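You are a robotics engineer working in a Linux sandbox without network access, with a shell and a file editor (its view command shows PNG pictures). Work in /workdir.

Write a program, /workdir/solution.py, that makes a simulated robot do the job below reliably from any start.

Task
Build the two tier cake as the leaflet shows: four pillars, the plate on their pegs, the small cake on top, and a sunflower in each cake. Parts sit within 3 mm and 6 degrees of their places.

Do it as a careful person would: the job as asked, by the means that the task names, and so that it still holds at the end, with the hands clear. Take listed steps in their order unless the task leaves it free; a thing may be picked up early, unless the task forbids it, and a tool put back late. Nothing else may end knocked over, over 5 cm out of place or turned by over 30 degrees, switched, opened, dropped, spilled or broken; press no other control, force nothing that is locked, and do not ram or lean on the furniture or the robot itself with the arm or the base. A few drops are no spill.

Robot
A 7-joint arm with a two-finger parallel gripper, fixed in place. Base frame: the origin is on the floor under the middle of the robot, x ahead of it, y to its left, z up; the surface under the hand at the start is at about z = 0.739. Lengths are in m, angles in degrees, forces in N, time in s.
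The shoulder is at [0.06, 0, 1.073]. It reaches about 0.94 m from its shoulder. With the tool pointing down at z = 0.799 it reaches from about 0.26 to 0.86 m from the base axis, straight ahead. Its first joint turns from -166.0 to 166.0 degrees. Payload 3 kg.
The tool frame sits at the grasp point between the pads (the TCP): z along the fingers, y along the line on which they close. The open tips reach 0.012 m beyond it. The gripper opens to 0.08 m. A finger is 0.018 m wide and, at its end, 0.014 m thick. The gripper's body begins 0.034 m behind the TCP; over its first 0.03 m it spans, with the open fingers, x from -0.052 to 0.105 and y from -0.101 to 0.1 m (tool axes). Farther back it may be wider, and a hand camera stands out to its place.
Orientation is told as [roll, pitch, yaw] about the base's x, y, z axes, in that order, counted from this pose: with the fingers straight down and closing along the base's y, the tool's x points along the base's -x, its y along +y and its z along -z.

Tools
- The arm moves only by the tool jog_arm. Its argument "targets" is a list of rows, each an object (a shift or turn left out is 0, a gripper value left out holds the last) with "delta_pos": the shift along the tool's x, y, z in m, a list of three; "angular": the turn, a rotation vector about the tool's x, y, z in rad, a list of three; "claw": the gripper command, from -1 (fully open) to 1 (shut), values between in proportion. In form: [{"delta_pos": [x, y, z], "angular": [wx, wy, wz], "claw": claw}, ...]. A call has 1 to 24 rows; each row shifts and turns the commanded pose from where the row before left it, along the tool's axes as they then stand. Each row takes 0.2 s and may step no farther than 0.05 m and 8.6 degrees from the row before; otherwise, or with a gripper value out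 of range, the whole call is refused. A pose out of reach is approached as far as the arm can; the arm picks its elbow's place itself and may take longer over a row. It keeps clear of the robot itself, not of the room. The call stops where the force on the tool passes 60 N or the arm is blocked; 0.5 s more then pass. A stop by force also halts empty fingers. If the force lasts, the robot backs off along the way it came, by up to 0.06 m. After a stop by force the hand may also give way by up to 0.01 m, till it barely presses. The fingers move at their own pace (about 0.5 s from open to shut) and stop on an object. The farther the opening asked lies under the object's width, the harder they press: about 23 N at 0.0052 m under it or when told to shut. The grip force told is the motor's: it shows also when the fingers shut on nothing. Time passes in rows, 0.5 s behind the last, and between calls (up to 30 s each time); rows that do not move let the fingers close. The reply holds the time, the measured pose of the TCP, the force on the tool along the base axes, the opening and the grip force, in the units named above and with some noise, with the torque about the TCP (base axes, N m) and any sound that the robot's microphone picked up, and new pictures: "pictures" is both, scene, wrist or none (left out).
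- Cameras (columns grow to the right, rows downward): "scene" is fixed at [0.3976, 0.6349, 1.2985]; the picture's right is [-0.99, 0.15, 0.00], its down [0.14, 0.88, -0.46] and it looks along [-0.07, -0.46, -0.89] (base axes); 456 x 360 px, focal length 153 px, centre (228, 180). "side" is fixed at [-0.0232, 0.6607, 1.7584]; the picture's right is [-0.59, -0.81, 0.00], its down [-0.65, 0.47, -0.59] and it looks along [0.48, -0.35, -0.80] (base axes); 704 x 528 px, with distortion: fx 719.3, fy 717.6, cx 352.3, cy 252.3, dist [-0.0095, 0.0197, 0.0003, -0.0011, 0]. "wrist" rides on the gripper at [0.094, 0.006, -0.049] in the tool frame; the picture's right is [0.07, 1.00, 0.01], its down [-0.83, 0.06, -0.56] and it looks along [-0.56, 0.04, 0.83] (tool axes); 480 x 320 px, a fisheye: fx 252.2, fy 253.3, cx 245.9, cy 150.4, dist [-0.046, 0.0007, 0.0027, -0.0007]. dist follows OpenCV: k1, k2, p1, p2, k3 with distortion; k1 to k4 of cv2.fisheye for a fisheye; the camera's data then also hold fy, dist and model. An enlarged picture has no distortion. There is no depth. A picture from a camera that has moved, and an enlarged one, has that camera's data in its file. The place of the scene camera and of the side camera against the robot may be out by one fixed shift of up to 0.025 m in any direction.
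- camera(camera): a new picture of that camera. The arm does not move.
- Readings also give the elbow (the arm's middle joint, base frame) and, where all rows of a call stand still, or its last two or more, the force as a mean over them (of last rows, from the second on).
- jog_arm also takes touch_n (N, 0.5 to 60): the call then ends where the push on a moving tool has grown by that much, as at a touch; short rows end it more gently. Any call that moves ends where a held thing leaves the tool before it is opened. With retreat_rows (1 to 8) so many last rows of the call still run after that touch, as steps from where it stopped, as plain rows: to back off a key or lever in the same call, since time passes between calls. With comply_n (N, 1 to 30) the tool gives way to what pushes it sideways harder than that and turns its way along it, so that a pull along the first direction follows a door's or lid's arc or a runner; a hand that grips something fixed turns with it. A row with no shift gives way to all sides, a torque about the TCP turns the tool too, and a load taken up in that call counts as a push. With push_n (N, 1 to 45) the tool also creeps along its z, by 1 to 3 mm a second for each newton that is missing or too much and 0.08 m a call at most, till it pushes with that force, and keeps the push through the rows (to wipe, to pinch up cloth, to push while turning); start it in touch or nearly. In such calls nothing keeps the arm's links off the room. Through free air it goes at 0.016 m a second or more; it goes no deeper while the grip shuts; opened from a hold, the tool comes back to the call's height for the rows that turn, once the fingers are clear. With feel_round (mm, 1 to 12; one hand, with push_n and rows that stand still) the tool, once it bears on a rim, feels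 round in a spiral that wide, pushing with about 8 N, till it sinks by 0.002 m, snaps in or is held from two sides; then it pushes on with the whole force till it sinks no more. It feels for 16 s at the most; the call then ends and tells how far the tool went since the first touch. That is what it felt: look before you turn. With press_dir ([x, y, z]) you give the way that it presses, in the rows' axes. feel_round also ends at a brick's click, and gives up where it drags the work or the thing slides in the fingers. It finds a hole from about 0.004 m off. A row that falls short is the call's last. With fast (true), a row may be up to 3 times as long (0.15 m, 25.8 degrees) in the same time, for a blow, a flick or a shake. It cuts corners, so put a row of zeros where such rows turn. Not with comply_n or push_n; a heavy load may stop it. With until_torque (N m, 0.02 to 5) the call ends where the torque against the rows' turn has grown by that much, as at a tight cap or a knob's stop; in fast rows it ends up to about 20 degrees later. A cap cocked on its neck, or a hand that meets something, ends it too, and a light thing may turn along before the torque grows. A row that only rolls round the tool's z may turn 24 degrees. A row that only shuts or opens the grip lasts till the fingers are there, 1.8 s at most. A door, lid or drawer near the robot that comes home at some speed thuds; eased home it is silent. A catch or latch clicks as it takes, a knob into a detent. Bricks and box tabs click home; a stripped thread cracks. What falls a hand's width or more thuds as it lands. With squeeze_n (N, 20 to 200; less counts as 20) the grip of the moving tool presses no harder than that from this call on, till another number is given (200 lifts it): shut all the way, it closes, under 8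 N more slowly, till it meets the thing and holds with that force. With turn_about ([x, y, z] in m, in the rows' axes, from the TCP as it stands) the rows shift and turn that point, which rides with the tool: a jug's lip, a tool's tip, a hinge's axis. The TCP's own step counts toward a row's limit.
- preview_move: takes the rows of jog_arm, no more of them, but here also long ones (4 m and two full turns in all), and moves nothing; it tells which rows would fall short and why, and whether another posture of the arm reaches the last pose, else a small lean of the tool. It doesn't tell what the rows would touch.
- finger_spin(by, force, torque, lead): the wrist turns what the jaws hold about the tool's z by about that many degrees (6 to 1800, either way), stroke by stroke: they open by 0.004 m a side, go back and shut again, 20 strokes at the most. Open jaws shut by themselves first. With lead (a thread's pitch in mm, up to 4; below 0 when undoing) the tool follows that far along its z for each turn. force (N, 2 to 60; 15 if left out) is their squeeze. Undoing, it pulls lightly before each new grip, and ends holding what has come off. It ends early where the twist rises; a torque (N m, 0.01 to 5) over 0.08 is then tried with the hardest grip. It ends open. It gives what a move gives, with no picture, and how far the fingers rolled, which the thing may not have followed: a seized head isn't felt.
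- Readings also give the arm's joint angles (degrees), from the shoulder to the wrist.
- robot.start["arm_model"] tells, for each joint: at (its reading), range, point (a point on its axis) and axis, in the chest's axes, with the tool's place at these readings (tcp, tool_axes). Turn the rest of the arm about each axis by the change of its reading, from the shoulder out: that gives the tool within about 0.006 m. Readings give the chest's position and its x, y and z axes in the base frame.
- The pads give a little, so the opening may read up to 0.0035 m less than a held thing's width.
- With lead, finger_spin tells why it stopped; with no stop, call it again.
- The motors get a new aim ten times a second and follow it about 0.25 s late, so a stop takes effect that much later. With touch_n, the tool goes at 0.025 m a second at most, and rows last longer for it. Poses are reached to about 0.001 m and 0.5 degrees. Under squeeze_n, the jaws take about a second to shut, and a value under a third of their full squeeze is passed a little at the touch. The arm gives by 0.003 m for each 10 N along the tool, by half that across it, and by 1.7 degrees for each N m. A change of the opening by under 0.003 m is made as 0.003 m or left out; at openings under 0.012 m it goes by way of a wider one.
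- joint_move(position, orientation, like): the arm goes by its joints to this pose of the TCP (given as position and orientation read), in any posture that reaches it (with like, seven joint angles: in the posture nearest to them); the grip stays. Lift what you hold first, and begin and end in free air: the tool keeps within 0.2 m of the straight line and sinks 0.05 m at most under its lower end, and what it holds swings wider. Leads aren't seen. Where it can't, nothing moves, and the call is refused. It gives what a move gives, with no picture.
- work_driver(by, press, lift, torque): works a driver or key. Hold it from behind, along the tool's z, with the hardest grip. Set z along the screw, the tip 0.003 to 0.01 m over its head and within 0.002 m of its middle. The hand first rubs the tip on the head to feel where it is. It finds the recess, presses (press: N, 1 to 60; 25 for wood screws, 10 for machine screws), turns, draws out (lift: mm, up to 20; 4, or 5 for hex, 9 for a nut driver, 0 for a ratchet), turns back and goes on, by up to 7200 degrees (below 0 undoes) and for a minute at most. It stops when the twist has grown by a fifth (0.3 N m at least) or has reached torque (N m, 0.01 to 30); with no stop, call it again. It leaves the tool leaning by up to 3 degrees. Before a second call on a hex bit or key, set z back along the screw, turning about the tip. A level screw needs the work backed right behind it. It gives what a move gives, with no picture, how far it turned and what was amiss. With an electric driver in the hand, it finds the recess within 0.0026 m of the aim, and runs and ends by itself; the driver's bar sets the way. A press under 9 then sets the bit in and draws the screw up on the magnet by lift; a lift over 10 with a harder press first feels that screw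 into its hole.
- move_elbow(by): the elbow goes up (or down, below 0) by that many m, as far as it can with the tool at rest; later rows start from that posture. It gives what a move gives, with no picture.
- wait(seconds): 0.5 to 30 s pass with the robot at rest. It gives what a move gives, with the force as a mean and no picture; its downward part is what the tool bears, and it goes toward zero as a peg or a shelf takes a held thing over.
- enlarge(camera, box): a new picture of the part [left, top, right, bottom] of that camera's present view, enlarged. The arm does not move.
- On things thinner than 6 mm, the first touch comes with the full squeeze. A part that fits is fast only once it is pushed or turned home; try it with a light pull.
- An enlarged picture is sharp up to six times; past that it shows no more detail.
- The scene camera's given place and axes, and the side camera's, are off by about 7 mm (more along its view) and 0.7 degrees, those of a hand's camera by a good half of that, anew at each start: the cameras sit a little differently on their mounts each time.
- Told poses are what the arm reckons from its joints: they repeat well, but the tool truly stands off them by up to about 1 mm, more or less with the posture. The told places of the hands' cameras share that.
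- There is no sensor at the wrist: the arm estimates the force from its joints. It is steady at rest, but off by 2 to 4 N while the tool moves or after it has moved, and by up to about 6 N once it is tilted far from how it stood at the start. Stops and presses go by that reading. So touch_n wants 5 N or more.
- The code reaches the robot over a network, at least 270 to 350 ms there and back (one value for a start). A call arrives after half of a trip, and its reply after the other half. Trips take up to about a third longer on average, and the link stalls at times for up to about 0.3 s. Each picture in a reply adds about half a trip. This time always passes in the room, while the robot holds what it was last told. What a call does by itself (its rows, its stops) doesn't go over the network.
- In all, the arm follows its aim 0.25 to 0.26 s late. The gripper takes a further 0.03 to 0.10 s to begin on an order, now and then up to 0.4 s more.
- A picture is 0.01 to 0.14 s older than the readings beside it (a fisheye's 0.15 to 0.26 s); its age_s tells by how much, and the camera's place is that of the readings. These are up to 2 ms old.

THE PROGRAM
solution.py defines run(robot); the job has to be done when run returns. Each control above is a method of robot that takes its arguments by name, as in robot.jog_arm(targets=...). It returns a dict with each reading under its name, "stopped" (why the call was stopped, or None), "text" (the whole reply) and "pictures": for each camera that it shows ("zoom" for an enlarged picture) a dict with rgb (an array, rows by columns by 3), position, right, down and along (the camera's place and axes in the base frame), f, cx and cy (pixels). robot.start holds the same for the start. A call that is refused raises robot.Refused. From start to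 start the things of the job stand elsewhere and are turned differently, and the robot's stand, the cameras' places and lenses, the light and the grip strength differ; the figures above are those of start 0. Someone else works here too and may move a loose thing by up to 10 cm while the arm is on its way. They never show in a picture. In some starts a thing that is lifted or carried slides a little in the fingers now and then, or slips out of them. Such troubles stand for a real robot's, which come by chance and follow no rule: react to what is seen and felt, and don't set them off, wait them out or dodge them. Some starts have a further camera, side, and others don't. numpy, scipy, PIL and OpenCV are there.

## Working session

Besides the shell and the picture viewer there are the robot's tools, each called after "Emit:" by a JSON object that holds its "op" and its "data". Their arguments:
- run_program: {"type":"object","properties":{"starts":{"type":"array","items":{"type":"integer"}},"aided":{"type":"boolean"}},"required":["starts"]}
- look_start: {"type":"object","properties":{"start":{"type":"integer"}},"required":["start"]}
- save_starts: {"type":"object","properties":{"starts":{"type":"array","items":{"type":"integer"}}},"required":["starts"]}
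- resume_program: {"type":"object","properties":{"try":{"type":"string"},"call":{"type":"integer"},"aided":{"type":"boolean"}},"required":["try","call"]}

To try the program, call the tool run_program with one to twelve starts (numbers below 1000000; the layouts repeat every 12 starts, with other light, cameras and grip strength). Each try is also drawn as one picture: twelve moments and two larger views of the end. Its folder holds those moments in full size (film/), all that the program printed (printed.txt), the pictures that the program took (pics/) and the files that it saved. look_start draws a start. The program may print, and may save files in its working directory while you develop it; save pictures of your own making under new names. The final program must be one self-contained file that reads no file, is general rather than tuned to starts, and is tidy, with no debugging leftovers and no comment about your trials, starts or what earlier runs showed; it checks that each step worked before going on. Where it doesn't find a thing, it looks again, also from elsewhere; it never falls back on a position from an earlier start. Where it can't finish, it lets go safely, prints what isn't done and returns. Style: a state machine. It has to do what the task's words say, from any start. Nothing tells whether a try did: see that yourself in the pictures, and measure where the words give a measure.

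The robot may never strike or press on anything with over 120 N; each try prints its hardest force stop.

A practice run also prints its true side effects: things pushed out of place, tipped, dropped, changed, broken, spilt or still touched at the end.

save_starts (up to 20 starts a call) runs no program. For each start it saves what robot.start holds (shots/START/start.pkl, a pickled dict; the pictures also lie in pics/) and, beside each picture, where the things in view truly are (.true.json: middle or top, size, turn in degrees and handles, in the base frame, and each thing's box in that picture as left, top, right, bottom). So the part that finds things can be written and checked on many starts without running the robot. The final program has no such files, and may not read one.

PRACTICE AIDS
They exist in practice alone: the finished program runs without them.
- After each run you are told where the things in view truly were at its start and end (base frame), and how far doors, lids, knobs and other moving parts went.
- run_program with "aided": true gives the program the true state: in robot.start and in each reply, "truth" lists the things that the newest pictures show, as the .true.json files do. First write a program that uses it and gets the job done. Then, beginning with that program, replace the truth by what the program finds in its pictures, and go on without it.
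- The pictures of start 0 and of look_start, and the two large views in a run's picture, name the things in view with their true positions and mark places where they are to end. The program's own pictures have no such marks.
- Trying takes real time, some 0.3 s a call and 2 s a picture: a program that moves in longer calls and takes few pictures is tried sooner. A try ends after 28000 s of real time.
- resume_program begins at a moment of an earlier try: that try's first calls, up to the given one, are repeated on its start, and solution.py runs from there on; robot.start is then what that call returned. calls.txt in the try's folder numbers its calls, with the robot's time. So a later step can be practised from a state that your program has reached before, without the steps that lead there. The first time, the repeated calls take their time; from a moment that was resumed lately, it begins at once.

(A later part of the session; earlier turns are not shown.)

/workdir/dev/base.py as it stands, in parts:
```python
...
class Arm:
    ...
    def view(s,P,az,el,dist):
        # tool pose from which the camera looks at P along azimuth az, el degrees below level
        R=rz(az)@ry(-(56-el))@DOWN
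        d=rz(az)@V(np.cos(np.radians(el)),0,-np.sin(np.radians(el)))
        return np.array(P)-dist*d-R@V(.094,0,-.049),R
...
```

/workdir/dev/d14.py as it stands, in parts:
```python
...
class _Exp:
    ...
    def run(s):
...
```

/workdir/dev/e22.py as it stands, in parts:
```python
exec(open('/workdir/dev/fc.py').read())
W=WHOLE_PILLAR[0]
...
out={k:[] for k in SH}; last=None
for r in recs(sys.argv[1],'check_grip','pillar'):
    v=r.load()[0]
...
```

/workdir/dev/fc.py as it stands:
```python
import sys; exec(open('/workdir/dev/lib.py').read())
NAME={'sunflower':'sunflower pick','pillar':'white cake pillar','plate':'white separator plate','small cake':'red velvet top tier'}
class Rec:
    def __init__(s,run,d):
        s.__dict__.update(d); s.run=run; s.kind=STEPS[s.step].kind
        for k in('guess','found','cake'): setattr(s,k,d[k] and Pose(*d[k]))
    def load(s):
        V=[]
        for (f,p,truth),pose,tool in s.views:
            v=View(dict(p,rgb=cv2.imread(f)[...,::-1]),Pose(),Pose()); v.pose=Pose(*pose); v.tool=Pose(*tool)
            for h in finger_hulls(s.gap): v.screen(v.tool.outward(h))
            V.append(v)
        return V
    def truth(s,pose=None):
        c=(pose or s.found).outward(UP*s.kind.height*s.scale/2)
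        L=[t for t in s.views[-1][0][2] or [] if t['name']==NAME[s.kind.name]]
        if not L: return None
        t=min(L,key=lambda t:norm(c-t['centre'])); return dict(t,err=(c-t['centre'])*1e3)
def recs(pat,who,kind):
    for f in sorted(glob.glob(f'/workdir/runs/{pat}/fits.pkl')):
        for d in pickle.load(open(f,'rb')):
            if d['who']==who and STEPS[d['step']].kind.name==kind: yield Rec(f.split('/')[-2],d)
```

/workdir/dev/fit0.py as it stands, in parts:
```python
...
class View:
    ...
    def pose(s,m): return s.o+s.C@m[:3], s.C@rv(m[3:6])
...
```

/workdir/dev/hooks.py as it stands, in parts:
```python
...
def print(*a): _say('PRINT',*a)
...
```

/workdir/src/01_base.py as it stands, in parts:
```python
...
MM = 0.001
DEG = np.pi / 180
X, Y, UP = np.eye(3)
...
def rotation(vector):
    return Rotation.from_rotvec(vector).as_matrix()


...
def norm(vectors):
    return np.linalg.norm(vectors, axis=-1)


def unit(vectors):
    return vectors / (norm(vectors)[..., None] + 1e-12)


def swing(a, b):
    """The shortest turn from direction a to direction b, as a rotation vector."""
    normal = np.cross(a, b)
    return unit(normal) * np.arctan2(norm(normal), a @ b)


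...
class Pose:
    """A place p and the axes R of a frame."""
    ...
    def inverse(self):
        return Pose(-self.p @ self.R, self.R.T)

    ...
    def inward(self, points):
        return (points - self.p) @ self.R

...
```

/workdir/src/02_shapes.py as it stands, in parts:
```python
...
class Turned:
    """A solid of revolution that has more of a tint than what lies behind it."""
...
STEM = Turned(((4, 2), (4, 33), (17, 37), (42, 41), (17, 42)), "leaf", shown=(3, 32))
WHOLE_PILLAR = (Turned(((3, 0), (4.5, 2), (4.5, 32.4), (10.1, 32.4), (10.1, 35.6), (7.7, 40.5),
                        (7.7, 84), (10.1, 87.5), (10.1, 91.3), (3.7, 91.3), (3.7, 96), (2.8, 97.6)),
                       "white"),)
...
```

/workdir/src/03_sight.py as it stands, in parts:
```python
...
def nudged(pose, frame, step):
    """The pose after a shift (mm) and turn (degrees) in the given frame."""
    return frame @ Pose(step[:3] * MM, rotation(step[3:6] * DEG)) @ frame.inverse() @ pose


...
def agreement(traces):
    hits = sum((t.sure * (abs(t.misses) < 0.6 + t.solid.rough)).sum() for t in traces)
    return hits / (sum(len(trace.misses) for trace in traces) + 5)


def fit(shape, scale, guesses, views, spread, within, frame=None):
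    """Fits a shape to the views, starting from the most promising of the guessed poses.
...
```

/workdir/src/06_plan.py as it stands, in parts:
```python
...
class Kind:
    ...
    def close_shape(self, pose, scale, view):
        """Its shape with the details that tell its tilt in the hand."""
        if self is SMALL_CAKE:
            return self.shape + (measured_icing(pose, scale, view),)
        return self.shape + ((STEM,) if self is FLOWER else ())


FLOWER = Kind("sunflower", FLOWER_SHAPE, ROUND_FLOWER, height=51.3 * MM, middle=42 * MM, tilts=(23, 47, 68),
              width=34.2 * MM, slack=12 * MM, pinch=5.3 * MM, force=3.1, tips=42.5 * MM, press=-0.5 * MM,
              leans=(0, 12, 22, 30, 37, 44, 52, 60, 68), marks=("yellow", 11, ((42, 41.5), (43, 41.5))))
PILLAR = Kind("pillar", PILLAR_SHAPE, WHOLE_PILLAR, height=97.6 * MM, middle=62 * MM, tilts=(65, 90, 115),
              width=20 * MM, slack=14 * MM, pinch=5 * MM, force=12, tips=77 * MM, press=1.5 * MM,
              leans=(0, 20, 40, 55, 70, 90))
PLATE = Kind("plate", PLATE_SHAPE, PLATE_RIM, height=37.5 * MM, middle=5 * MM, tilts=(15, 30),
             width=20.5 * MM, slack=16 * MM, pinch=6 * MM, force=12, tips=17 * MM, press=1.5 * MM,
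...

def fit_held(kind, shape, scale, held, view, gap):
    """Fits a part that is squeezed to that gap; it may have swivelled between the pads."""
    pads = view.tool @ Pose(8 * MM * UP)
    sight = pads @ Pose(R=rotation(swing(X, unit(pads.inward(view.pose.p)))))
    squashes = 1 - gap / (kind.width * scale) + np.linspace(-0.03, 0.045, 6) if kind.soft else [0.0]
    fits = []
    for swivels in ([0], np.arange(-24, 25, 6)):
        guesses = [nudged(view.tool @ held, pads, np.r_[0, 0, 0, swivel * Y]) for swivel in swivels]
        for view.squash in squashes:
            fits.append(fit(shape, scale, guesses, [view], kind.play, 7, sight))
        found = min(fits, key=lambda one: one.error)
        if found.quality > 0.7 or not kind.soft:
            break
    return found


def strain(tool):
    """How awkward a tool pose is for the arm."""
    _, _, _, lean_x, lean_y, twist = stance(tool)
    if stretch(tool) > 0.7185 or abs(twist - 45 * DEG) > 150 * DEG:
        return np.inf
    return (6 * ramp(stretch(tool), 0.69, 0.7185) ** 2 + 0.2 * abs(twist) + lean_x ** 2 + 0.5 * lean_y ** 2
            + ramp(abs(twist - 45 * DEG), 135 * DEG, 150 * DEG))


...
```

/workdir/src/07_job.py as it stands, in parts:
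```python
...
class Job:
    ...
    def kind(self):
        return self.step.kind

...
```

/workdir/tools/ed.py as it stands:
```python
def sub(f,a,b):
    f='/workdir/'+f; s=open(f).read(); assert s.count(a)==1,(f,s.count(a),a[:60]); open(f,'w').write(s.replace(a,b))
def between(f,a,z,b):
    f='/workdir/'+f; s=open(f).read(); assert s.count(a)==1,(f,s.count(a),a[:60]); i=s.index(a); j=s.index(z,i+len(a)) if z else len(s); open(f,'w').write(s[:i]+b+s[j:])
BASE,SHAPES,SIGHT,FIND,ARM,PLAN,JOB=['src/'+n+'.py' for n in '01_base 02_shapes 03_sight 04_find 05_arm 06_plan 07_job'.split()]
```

View /tmp/a.png

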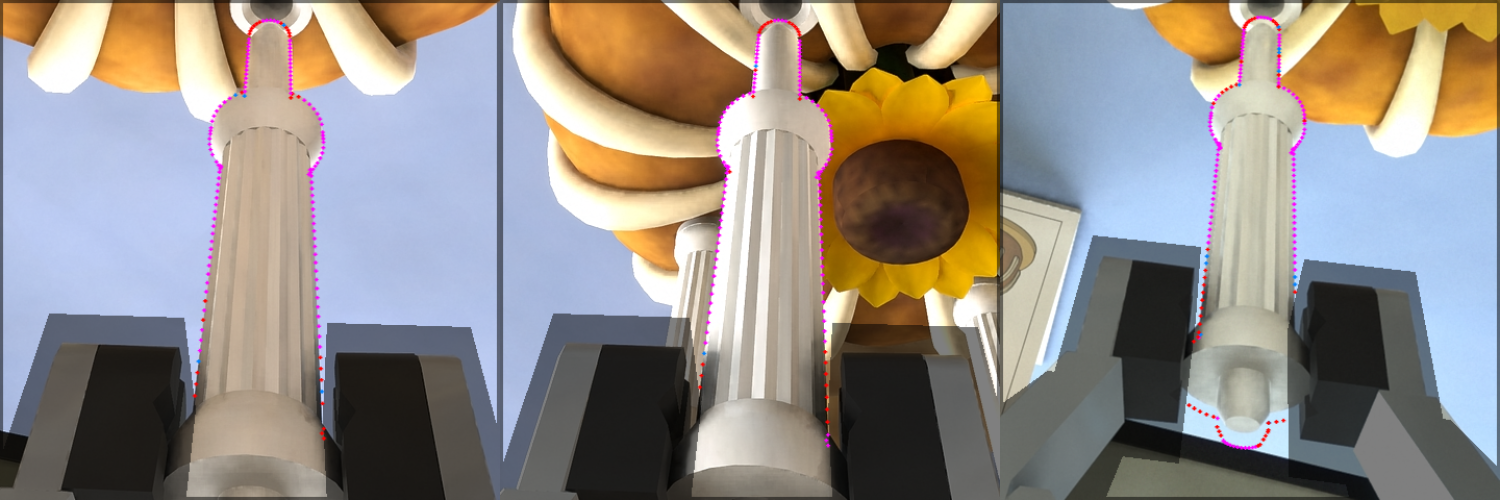

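```bash
cd /workdir && cat > dev/e24.py <<'E'
exec(open('/workdir/dev/fc.py').read())
W=(replace(WHOLE_PILLAR[0],contrary=0.6),Turned(((10.1,91.3),),"white",contrary=1.0))
Z=[];M=[];T=[]
for j,r in enumerate(recs('0[34]*','check_grip','pillar')):
    if j%4: continue
    v=r.load()[0]
    if r.found.p[2]<r.cake.p[2] and norm((r.found.p-r.cake.p)[:2])<.1: continue
    F=fit_held(PILLAR,W,r.scale,v.tool.inverse()@r.guess,v,0)
    if F.quality<.7: continue
    t=F.traces[0]; k=t.sure>.6; P=F.pose.inward(t.points[k])/r.scale*1e3
    Z+=list(P[:,2]); M+=list(t.misses[k]); t=F.traces[1]; T.append((agreement([t]),len(t.sure),np.median(t.misses[t.sure>.5]) if (t.sure>.5).any() else 0))
Z=np.array(Z);M=np.array(M)
for a,b in zip(*(lambda e:(e,e[1:]))([-1,.1,1.9,2.1,10,20,32,32.5,35.5,35.7,40.4,50,70,84,87.6,91.2,91.4,95.9,96.1,99])):
    k=(Z>a)&(Z<=b); print(a,b,k.sum(),np.percentile(M[k],[25,50,75]).round(2) if k.any() else '')
print(np.percentile(T,[10,50,90],axis=0))
E
time python dev/e24.py
```

```text
-1 0.1 0 
0.1 1.9 0 
1.9 2.1 2189 [-0.27 -0.11  0.09]
2.1 10 1319 [0.34 0.41 0.48]
10 20 2113 [0.36 0.43 0.49]
20 32 218 [1.35 1.69 1.88]
32 32.5 2199 [0.13 0.21 0.31]
32.5 35.5 790 [0.03 0.07 0.12]
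35.5 35.7 1193 [0.04 0.08 0.13]
35.7 40.4 748 [0.08 0.14 0.33]
40.4 50 1729 [0.02 0.07 0.21]
50 70 3924 [-0.02  0.02  0.06]
70 84 1926 [-0.22  0.01  1.47]
84 87.6 266 [-0.19  0.29  1.84]
87.6 91.2 0 
91.2 91.4 1078 [0.01 0.07 0.15]
91.4 95.9 114 [0.11 1.14 1.74]
95.9 96.1 341 [-0.    0.06  0.12]
96.1 99 1788 [-0.17 -0.11 -0.05]
[[ 0.38 25.   -0.04]
 [ 0.5  26.    0.02]
 [ 0.58 27.    0.11]]
real	0m6.115s
user	0m6.197s
sys	0m0.092s
```

```bash
cd /workdir && python - <<'E'
exec(open('tools/ed.py').read())
between(SHAPES,'WHOLE_PILLAR =','PLATE_RIM','''WHOLE_PILLAR = (Turned(((3, 0), (4.9, 3), (4.9, 32.3), (10.1, 32.3), (10.1, 35.6), (7.7, 40.5),
                        (7.7, 84), (10.1, 87.5), (10.1, 91.3), (3.7, 91.3), (3.7, 96), (2.8, 97.6)),
                       "white", contrary=0.6),)
PILLAR_SHAPE = (replace(WHOLE_PILLAR[0], shown=(33, 99)),)
PILLAR_TOP = Turned(((10.1, 91.3),), "white", contrary=1.0)
''')
sub(PLAN,'''        return self.shape + ((STEM,) if self is FLOWER else ())
''','''        return {FLOWER: self.shape + (STEM,), PILLAR: WHOLE_PILLAR + (PILLAR_TOP,)}.get(self, self.shape)
''')
between(PLAN,'def fit_held','def strain','''def fit_held(kind, shape, scale, held, view, gap):
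    """Fits a part that is squeezed to that gap; it may have slid or swivelled between the pads."""
    pads = view.tool @ Pose(8 * MM * UP)
    sight = pads @ Pose(R=rotation(swing(X, unit(pads.inward(view.pose.p)))))
    squashes = 1 - gap / (kind.width * scale) + np.linspace(-0.03, 0.045, 6) if kind.soft else [0.0]
    fits = []
    for swivels in ([0], np.arange(-30, 31, 5)):
        guesses = [nudged(view.tool @ held, pads, np.r_[0, 0, 0, swivel * Y]) for swivel in swivels]
        for view.squash in squashes:
            fits.append(fit(shape, scale, guesses, [view], kind.play, 7, sight))
        found = min(fits, key=lambda one: one.error)
        if found.quality > 0.7:
            break
    unmoved = found if kind.soft else fit(shape, scale, [view.tool @ held], [view], [0.1] * 6, 0, sight)
    return unmoved if unmoved.error < found.error + 0.02 else found


''')
E
cat > dev/e22.py <<'E'
exec(open('/workdir/dev/fc.py').read())
s=PILLAR.close_shape(0,0,0); o=[]; last=None
for r in recs(sys.argv[1],'check_grip','pillar'):
    v=r.load()[0]
    if last is None or last.run!=r.run or last.step!=r.step or r.t-last.t>40: i=0; h=first=v.tool.inverse()@r.guess
    else: i+=1
    last=r
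    F=fit_held(PILLAR,s,r.scale,h,v,0); h=v.tool.inverse()@F.pose
    o.append((i,F.quality,*((h.p-first.p)*1e3),int(r.run[:3]),int(r.run.split('start')[1]),r.n))
    if i==0: first=h
    t=r.truth(F.pose)
    if t and (t['tilt']>3 or F.pose.tilt>3*DEG): print(r.run,r.n,i,'q %.2f tilt %.1f true %d'%(F.quality,F.pose.tilt/DEG,t['tilt']),t['err'])
o=np.array(o)
for i in range(4):
    a=o[o[:,0]==i]; print(i,len(a),'q %.2f min %.2f'%(a[:,1].mean(),a[:,1].min()),'med',np.median(a[:,2:5],0).round(2),'p90',np.percentile(abs(a[:,2:5]),90,axis=0).round(2),'max',abs(a[:,2:5]).max(0).round(2),'worst',[(*map(int,x[5:]),round(float(x[2]),1)) for x in a[np.argsort(-abs(a[:,2]))[:3]]])
E
time python dev/e22.py '0[34]*'
```

```text
032_start63 63 2 q 0.72 tilt 3.1 true 3 [-0.28 -0.32  0.22]
032_start65 88 4 q 0.74 tilt 3.4 true 4 [-0.46  0.02  0.49]
032_start68 63 2 q 0.67 tilt 3.3 true 3 [-0.63  0.49 -0.04]
032_start68 64 3 q 0.69 tilt 3.5 true 4 [-0.23  0.55  0.09]
037_start69 60 3 q 0.58 tilt 3.1 true 1 [ 1.59 -0.29 -0.57]
040_start76 60 3 q 0.67 tilt 12.7 true 11 [ 0.46  1.07 -1.04]
040_start76 61 4 q 0.63 tilt 15.4 true 13 [ 1.37  1.84 -0.99]
040_start76 62 5 q 0.57 tilt 36.4 true 28 [ 1.44  1.67 -0.65]
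040_start76 63 6 q 0.58 tilt 48.7 true 42 [ 2.66  3.69 -1.23]
040_start76 64 7 q 0.49 tilt 48.6 true 42 [ 3.02  3.05 -1.36]
0 140 q 0.82 min 0.71 med [-0.02  0.09 -0.08] p90 [0.59 1.06 0.47] max [1.15 1.55 0.82] worst [(40, 85, 104, 1.2), (37, 61, 66, 1.0), (40, 85, 94, 1.0)]
1 140 q 0.74 min 0.57 med [0.02 0.01 0.01] p90 [0.13 0.13 0.06] max [0.75 1.24 2.35] worst [(40, 87, 58, 0.7), (37, 74, 68, 0.6), (37, 76, 38, 0.5)]
2 140 q 0.72 min 0.58 med [0.04 0.02 0.02] p90 [0.21 0.18 0.11] max [1.14 1.57 2.07] worst [(32, 69, 43, 1.1), (32, 71, 73, 1.0), (40, 87, 59, 0.8)]
3 140 q 0.59 min 0.34 med [-0.62 -0.03 -0.44] p90 [2.75 0.76 1.36] max [10.34  1.61  2.68] worst [(40, 76, 60, 10.3), (37, 69, 60, -6.1), (37, 80, 50, -5.3)]
real	1m5.208s
user	1m4.787s
sys	0m0.435s
```

```bash
cd /workdir && grep -h -A1 "fit[0-9]* find_large" runs/040_start76/log.txt | grep -v "^--" | cut -c1-170 | sed -n '1,4p;11,16p'; echo; for r in 040_start85 037_start76 032_start65 032_start67; do echo $r; grep -h -B2 -m1 "does not show" runs/$r/log.txt | cut -c1-190; done
```

```text
  17.4   fit1 find_large_cake q 0.89 p [343.27 452.97 834.3 ] tilt [-0.  0.] hd 0.0 11.6:0.89/50 moved [10.27  5.97 -0.  ]
  17.4   fit2 locate_cake q 0.92 p [345.61 455.96 819.74] tilt [-0.  0.] hd 35.5 11.6:0.91/50 10.1:0.79/110 5:0.97/144 moved [  5.65   7.23 -35.75]
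 535.3   fit65 find_large_cake q 0.94 p [342.51 461.98 825.82] tilt [-0. -0.] hd -0.0 17.1:0.94/80 moved [ 6.51 11.98  0.  ]
 535.3   fit66 locate_cake q 0.85 p [342.48 462.22 825.82] tilt [0.01 0.  ] hd 35.5 17.1:0.94/80 40.25:0.64/132 38.85:0.93/132 3:0.83/205 10.1:0.67/58 5:0.94/72 moved [-0
1056.8   fit111 find_large_cake q 0.94 p [342.43 460.85 825.82] tilt [-0. -0.] hd -0.0 17.1:0.94/80 moved [ 9.43 13.85 -0.  ]
1056.8   fit112 locate_cake q 0.82 p [342.38 460.86 825.83] tilt [0.   0.01] hd 35.3 17.1:0.94/80 40.25:0.68/132 38.85:0.95/132 3:0.80/291 10.1:0.39/31 5:0.56/36 moved [-
1263.4   fit146 find_large_cake q 0.94 p [342.01 459.64 825.82] tilt [-0. -0.] hd -0.0 17.1:0.94/80 moved [ 9.01 15.64  0.  ]
1263.4   fit147 locate_cake q 0.82 p [341.98 459.65 825.83] tilt [-0.    0.01] hd 35.3 17.1:0.94/80 40.25:0.71/132 38.85:0.92/132 3:0.81/296 10.1:0.36/31 5:0.54/36 moved 
1451.5   fit184 find_large_cake q 0.94 p [342.02 459.59 825.82] tilt [-0. -0.] hd -0.0 17.1:0.94/80 moved [ 9.02 12.59 -0.  ]
1451.5   fit185 locate_cake q 0.81 p [342.   459.61 825.83] tilt [-0.    0.01] hd 35.3 17.1:0.94/80 40.25:0.69/132 38.85:0.94/132 3:0.80/290 10.1:0.31/31 5:0.56/36 moved 

040_start85
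 277.1   fit39 find_large_cake q 0.33 p [227.08 503.02 839.5 ] tilt [ 0. -0.] hd 0.0 11.6:0.33/49 moved [-31.14  16.26   0.  ]
 277.1   fit40 locate_cake q 0.17 p [227.63 502.84 839.5 ] tilt [0. 0.] hd 106.1 11.6:0.29/50 10.1:0.13/122 5:0.14/144 moved [ 0.54 -0.18  0.  ]
 277.1 PRINT the top of the large cake does not show as it should
037_start76
 839.7   fit127 find_large_cake q 0.70 p [342.28 461.78 825.48] tilt [ 0. -0.] hd 0.0 78.4:0.70/191 moved [0.15 0.05 0.  ]
 839.7   fit128 locate_cake q 0.49 p [342.3  461.79 825.48] tilt [0. 0.] hd 58.3 78.4:0.69/191 4.25:0.12/136 3.9:0.74/33 moved [0.02 0.01 0.  ]
 839.7 PRINT the top of the large cake does not show as it should
032_start65
 254.8   fit15 find_large_cake q 0.39 p [600.77 145.4  832.53] tilt [-0.  0.] hd 0.0 11.6:0.39/49 moved [ 40.36 -15.78  -0.  ]
 254.8   fit16 locate_cake q 0.31 p [603.24 148.8  832.53] tilt [ 0. -0.] hd 94.1 11.6:0.21/48 10.1:0.22/106 5:0.38/144 moved [2.47 3.4  0.  ]
 254.8 PRINT the top of the large cake does not show as it should
032_start67
 787.2   fit126 find_large_cake q 0.59 p [ 566.41 -350.21  838.19] tilt [-0. -0.] hd 0.0 78.4:0.59/186 moved [ 0.74 -0.89  0.  ]
 787.2   fit127 locate_cake q 0.42 p [ 566.42 -350.2   838.19] tilt [-0. -0.] hd -36.7 78.4:0.59/186 4.25:0.13/136 3.9:0.61/33 moved [0.   0.01 0.  ]
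 787.2 PRINT the top of the large cake does not show as it should
```

```bash
cd /workdir && cat dev/sw.py | head -40; ls -la dev/sweeps.pkl; cat tools/chart.py | head -20
```

```text
import sys; sys.path.insert(0,'/workdir/dev'); exec(open('/workdir/dev/lib.py').read())
D=pickle.load(open('/workdir/dev/sweeps.pkl','rb'))
def views(s):
    out=[]
    for p,free in D[s][0]:
        v=View(p,Pose(),Pose()); v.free=free; out.append(v)
    return out
-rw-r--r-- 1 agent agent 44283910 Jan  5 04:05 dev/sweeps.pkl
# chart.py run ... : terrain and spots after the first sweep, with the current code
import sys; sys.path.insert(0,'/workdir/dev'); exec(open('/workdir/dev/lib.py').read())
from replay import *
ims=[]
for D in sys.argv[1:]:
    def prep(m):
        def find(j):
            T=j.terrain(); im=cv2.applyColorMap(np.clip((T.grown[0]-j.table)/.15*255,0,255).astype(np.uint8),cv2.COLORMAP_VIRIDIS)
            for k,sp in j.spots.items():
                for i,p in enumerate(sp): c=j.chart.cells(p.p[None])[0]; cv2.putText(im,k.name[:2]+str(i),(int(c[1]),int(c[0])),0,.35,(255,255,255),1)
            for n,L in m._TRUTH.items():
                for c in j.chart.cells(np.array(L)): cv2.circle(im,(int(c[1]),int(c[0])),2,(0,0,255),-1)
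            c=j.chart.cells(j.cake.p[None])[0]; im=np.pad(im,((200,200),(200,200),(0,0)))[c[0]:c[0]+400,c[1]:c[1]+400].copy()
            cv2.putText(im,D,(5,15),0,.5,(0,255,0),1); ims.append(im); raise StopIteration
        m.Job.find=find
    m=replay('/workdir/runs/'+D,None,current(),prep); print([l for l in m._LOG if 'CRASH' in l] or '',end='')
sheet(ims,min(4,len(ims)),400,'/tmp/b.png')
```

```bash
cd /workdir && wc -l src/*.py && cat mk && cat src/01_base.py src/02_*.py
```

```text
  119 src/01_base.py
  142 src/02_shapes.py
  228 src/03_sight.py
  166 src/04_find.py
  175 src/05_arm.py
  160 src/06_plan.py
  402 src/07_job.py
 1392 total
#!/bin/bash
cd /workdir; cat src/*.py dev/hooks.py "$@" > solution.py; python -c "import solution"
"""Builds the two tier cake: sunflower, four pillars, plate, small cake, sunflower.

Everything is measured with the wrist camera. A sweep over the table finds the things roughly by
their colours; their outlines, fitted in enlarged pictures, then give their poses on the table, in
the hand and on the cake. The state machine at the end of the file (class Job) takes each part
through FIND, PICK, CARRY, INSERT, RELEASE and VERIFY, and goes back wherever a check fails.
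"""
from contextlib import suppress
from dataclasses import dataclass, replace
from functools import reduce
from itertools import product

import cv2
import numpy as np
from scipy import ndimage
from scipy.spatial.transform import Rotation

# ------------------------------------------------------------------------------------- geometry

MM = 0.001
DEG = np.pi / 180
X, Y, UP = np.eye(3)
FINGERS_DOWN = np.diag([-1.0, 1.0, -1.0])
SHOULDER = np.array([0.06, 0.0, 1.073])


class Trouble(Exception):
    """A step did not go as it should."""


def rotation(vector):
    return Rotation.from_rotvec(vector).as_matrix()


def rotation_vector(matrix):
    return Rotation.from_matrix(matrix).as_rotvec()


def yaw(angle):
    c, s = np.cos(angle), np.sin(angle)
    return np.array([[c, -s, 0.0], [s, c, 0.0], [0.0, 0.0, 1.0]])


def norm(vectors):
    return np.linalg.norm(vectors, axis=-1)


def unit(vectors):
    return vectors / (norm(vectors)[..., None] + 1e-12)


def swing(a, b):
    """The shortest turn from direction a to direction b, as a rotation vector."""
    normal = np.cross(a, b)
    return unit(normal) * np.arctan2(norm(normal), a @ b)


def wrap(angle, period=2 * np.pi):
    return (angle + period / 2) % period - period / 2


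def bearing(point):
    return np.arctan2(point[1], point[0] - SHOULDER[0])


def reach(point):
    return norm((point - SHOULDER)[:2])


def polar(angle, radius, z):
    return np.array([SHOULDER[0] + radius * np.cos(angle), radius * np.sin(angle), z])


def circle(count, start=0.0):
    angles = start + np.arange(count) * 2 * np.pi / count
    return np.stack([np.cos(angles), np.sin(angles), np.zeros(count)], axis=1)


def lattice(low, high, step=np.inf):
    """Points that fill a box; its corners alone when no step is given."""
    axes = [np.linspace(a, b, 2 + int(abs(b - a) / step)) for a, b in zip(low, high)]
    return np.stack(np.meshgrid(*axes), axis=-1).reshape(-1, 3)


class Pose:
    """A place p and the axes R of a frame."""

    def __init__(self, p=(0, 0, 0), R=None):
        self.p = np.array(p, float)
        self.R = np.eye(3) if R is None else R

    def __matmul__(self, other):
        return Pose(self.outward(other.p), self.R @ other.R)

    def inverse(self):
        return Pose(-self.p @ self.R, self.R.T)

    def outward(self, points):
        return points @ self.R.T + self.p

    def inward(self, points):
        return (points - self.p) @ self.R

    def shifted(self, by):
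        return Pose(self.p + by, self.R)

    @property
    def axis(self):
        return self.R[:, 2]

    @property
    def tilt(self):
        return np.arccos(np.clip(self.R[2, 2], -1, 1))

    @property
    def heading(self):
        return np.arctan2(self.R[1, 0] - self.R[0, 1], self.R[0, 0] + self.R[1, 1])


# --------------------------------------------------------------------------------------- shapes
# Sizes are those of the nominal kit, in mm; the scale of the kit at hand is measured.

TINTS = {
    "white": lambda r, g, b: 2 * np.minimum(r, b) - np.maximum(r, b),
    "dark": lambda r, g, b: -(r + g) / 2,
    "green": lambda r, g, b: 1.5 * g - r,
    "leaf": lambda r, g, b: g - np.maximum(r, b),
    "yellow": lambda r, g, b: 1.5 * g - b,
    "warm": lambda r, g, b: r - b,
    "red": lambda r, g, b: r - 1.5 * g,
}


@dataclass(frozen=True, eq=False)
class Turned:
    """A solid of revolution that has more of a tint than what lies behind it."""
    profile: tuple               # (radius, height) from the foot up; a single pair is a disc
    tint: str
    shown: tuple = (-999, 999)   # the heights between which its outline counts
    rough: float = 0.0           # how far the true outline strays from the smooth one
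    at: Pose = Pose()            # its pose within the thing, in nominal metres
    contrary: float = 0.0        # how much an edge counts with more of the tint outside it

    def corners(self):
        first, last = self.profile[0][1], self.profile[-1][1]
        return np.array([(0, first), *self.profile, (0, last + 1e-3)]).T * MM

    def hull(self):
        return self.at.outward(np.vstack([(r + self.rough) * circle(24) + z * UP
                                          for r, z in self.profile]) * MM)

    def outline(self, eye):
        """Points of the silhouette seen from the eye, and their outward normals."""
        eye = self.at.inward(eye)
        r, z = self.corners()
        lengths = np.hypot(np.diff(r), np.diff(z))
        out, up = np.diff(z) / lengths, -np.diff(r) / lengths
        pieces = []
        for k in range(1, len(r) - 1):
            ring = circle(int(24 + r[k] / (0.4 * MM)))
            points = r[k] * ring + z[k] * UP
            below, above = out[k - 1] * ring + up[k - 1] * UP, out[k] * ring + up[k] * UP
            rim = ((eye - points) * below).sum(1) * ((eye - points) * above).sum(1) < 0
            across = ring if len(self.profile) == 1 else below + above
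            pieces.append((points[rim], np.cross(UP, ring)[rim], across[rim]))
        for k in np.flatnonzero(out > 0.01):
            graze = (r[k] - up[k] * (eye[2] - z[k]) / out[k]) / (norm(eye[:2]) + 1e-9)
            for side in (-1, 1) if abs(graze) < 1 else ():
                way = yaw(np.arctan2(eye[1], eye[0]) + side * np.arccos(graze)) @ X
                a, b = r[k] * way + z[k] * UP, r[k + 1] * way + z[k + 1] * UP
                points = np.linspace(a, b, 3 + int(lengths[k] / (1.5 * MM)))[1:-1]
                pieces.append(np.broadcast_arrays(points, b - a, out[k] * way + up[k] * UP))
        points, along, across = (np.vstack(column) for column in zip(*pieces))
        normals = unit(np.cross(points - eye, along))
        normals *= np.sign((normals * across).sum(1))[:, None]
        depths = np.linspace(-1, 1, 60)[:, None, None] * np.hypot(r.max(), np.ptp(z))
        rays = points + 0.5 * MM * normals + depths * unit(points - eye)
        covered = (norm(rays[..., :2]) < np.interp(rays[..., 2], z, r, 0, 0)).any(0)
        keep = ~covered & (points[:, 2] > self.shown[0] * MM) & (points[:, 2] < self.shown[1] * MM)
        return self.at.outward(points[keep]), normals[keep] @ self.at.R.T


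@dataclass(frozen=True, eq=False)
class Petals(Turned):
    """A ring of eleven pointed petals; the profile runs from a petal's shoulders to its tip."""
    half_width: float = 0.0

    def outline(self, eye):
        (base, low), (tip, high) = self.profile
        ends = np.array([[(base, side * self.half_width, low), (tip, 0, high)] @ yaw(k * 2 * np.pi / 11)
                         for k in range(11) for side in (-1, 1)]) * MM
        shoulders, tips = self.at.outward(np.repeat(ends, 6, axis=0)).swapaxes(0, 1)
        points = shoulders + np.tile(np.linspace(0, 0.85, 6), len(ends))[:, None] * (tips - shoulders)
        normals = unit(np.cross(points - eye, tips - shoulders))
        normals *= np.sign((normals * (tips - tips.mean(0))).sum(1))[:, None]
        facing = abs(unit(eye - points) @ self.at.axis) > 0.25
        return points[facing], normals[facing]


@dataclass(frozen=True, eq=False)
class Ribs(Turned):
    """Strands of icing that run up along the profile, one at each of the angles."""
    radii: tuple = ()
    angles: tuple = ()

    def outline(self, eye):
        eye, ways = self.at.inward(eye), np.array([[yaw(angle) @ X] for angle in self.angles])
        r, z, radii = ndimage.zoom(np.c_[self.profile, self.radii].T * MM, (1, 4), order=1)[..., None]
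        middles = r * ways + z * UP
        along, rays = unit(np.gradient(middles, axis=1)), unit(eye - middles)
        facing = (np.cross(np.cross(UP, ways), along) * rays).sum(2) > 0.4
        normals = np.multiply.outer((-1, 1), unit(np.cross(along, rays)))
        return (self.at.outward(np.vstack((middles + radii * normals)[:, facing])),
                np.vstack(normals[:, facing]) @ self.at.R.T)


def placed(shape, pose):
    return tuple(replace(solid, at=pose @ solid.at) for solid in shape)


PEG_CIRCLE = 63 * MM * circle(4)


def four(shape):
    return sum((placed(shape, Pose(point)) for point in PEG_CIRCLE), ())


TUBE = (Turned(((11.6, -14), (11.6, -0.3)), "green", shown=(-13, 1)),)
SOCKET = (Turned(((10.1, -3), (10.1, 0)), "white", shown=(-0.5, 1)), Turned(((5, -2),), "dark"))
LARGE_CAKE = TUBE + four(SOCKET)
HEART = (Turned(((17.1, 36.7), (17.1, 46.4), (15.6, 49.3), (12, 50.2), (2, 51.3)), "dark"),)
ROUND_FLOWER = HEART + (Turned(((40.7, 41),), "yellow", rough=3.5),)
FLOWER_SHAPE = HEART + (
    Petals(((40.25, 41.05), (45.15, 42.05)), "yellow", half_width=5),
    Petals(((38.85, 41), (41.75, 41.45)), "yellow", half_width=3.6, at=Pose(R=yaw(np.pi))))
STEM = Turned(((4, 2), (4, 33), (17, 37), (42, 41), (17, 42)), "leaf", shown=(3, 32))
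WHOLE_PILLAR = (Turned(((3, 0), (4.9, 3), (4.9, 32.3), (10.1, 32.3), (10.1, 35.6), (7.7, 40.5),
                        (7.7, 84), (10.1, 87.5), (10.1, 91.3), (3.7, 91.3), (3.7, 96), (2.8, 97.6)),
                       "white", contrary=0.6),)
PILLAR_SHAPE = (replace(WHOLE_PILLAR[0], shown=(33, 99)),)
PILLAR_TOP = Turned(((10.1, 91.3),), "white", contrary=1.0)
PLATE_RIM = (Turned(((78.4, 0.5), (78.4, 6)), "white"),)
PLATE_SHAPE = PLATE_RIM + four((Turned(((4.25, 6),), "dark"),)) + (Turned(((3.9, 35),), "dark"),)
SMALL_CAKE_SHAPE = (Turned(((72.7, 0), (72.7, 2.7), (61, 2.7), (63, 25), (55, 45), (36, 56)), "warm",
                           shown=(-1, 2.8)),
                    Turned(((57.3, 2.8), (58.8, 12), (57.5, 22), (54.7, 32), (48.5, 40)), "red",
                           shown=(0, 14), rough=1))
ICING = Ribs(((57.9, 27.5), (55.8, 39.2), (50.3, 47.6), (43.4, 52.2), (35.2, 54.4), (27.5, 53.9)), "white",
             rough=0.5, radii=(5.1, 5, 4.6, 3.9, 3.2, 2.7))
LARGE_CAKE_BODY = Turned(((138, -95), (122, -76), (118, -56), (112, -37), (100, -18), (75, 0)), "warm")
LARGE_CAKE_HEIGHT = 95.3 * MM
LEAFLET = np.vstack([lattice((0.42 * z - 6, -245, z), (185, 245, z)) for z in range(0, 261, 10)]) * MM


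def finger_hulls(gap):
    """The tip and the shank of either finger, in the tool frame."""
    tip = lattice((-10, -1, -10), (10, 16, 13))
    shank = np.vstack([lattice((-10, 7, -9), (10, 17, -9)), lattice((-13, 14, -36), (13, 40, -36))])
    return [(part * MM + gap / 2 * Y) * (1, side, 1) for side in (-1, 1) for part in (tip, shank)]
```

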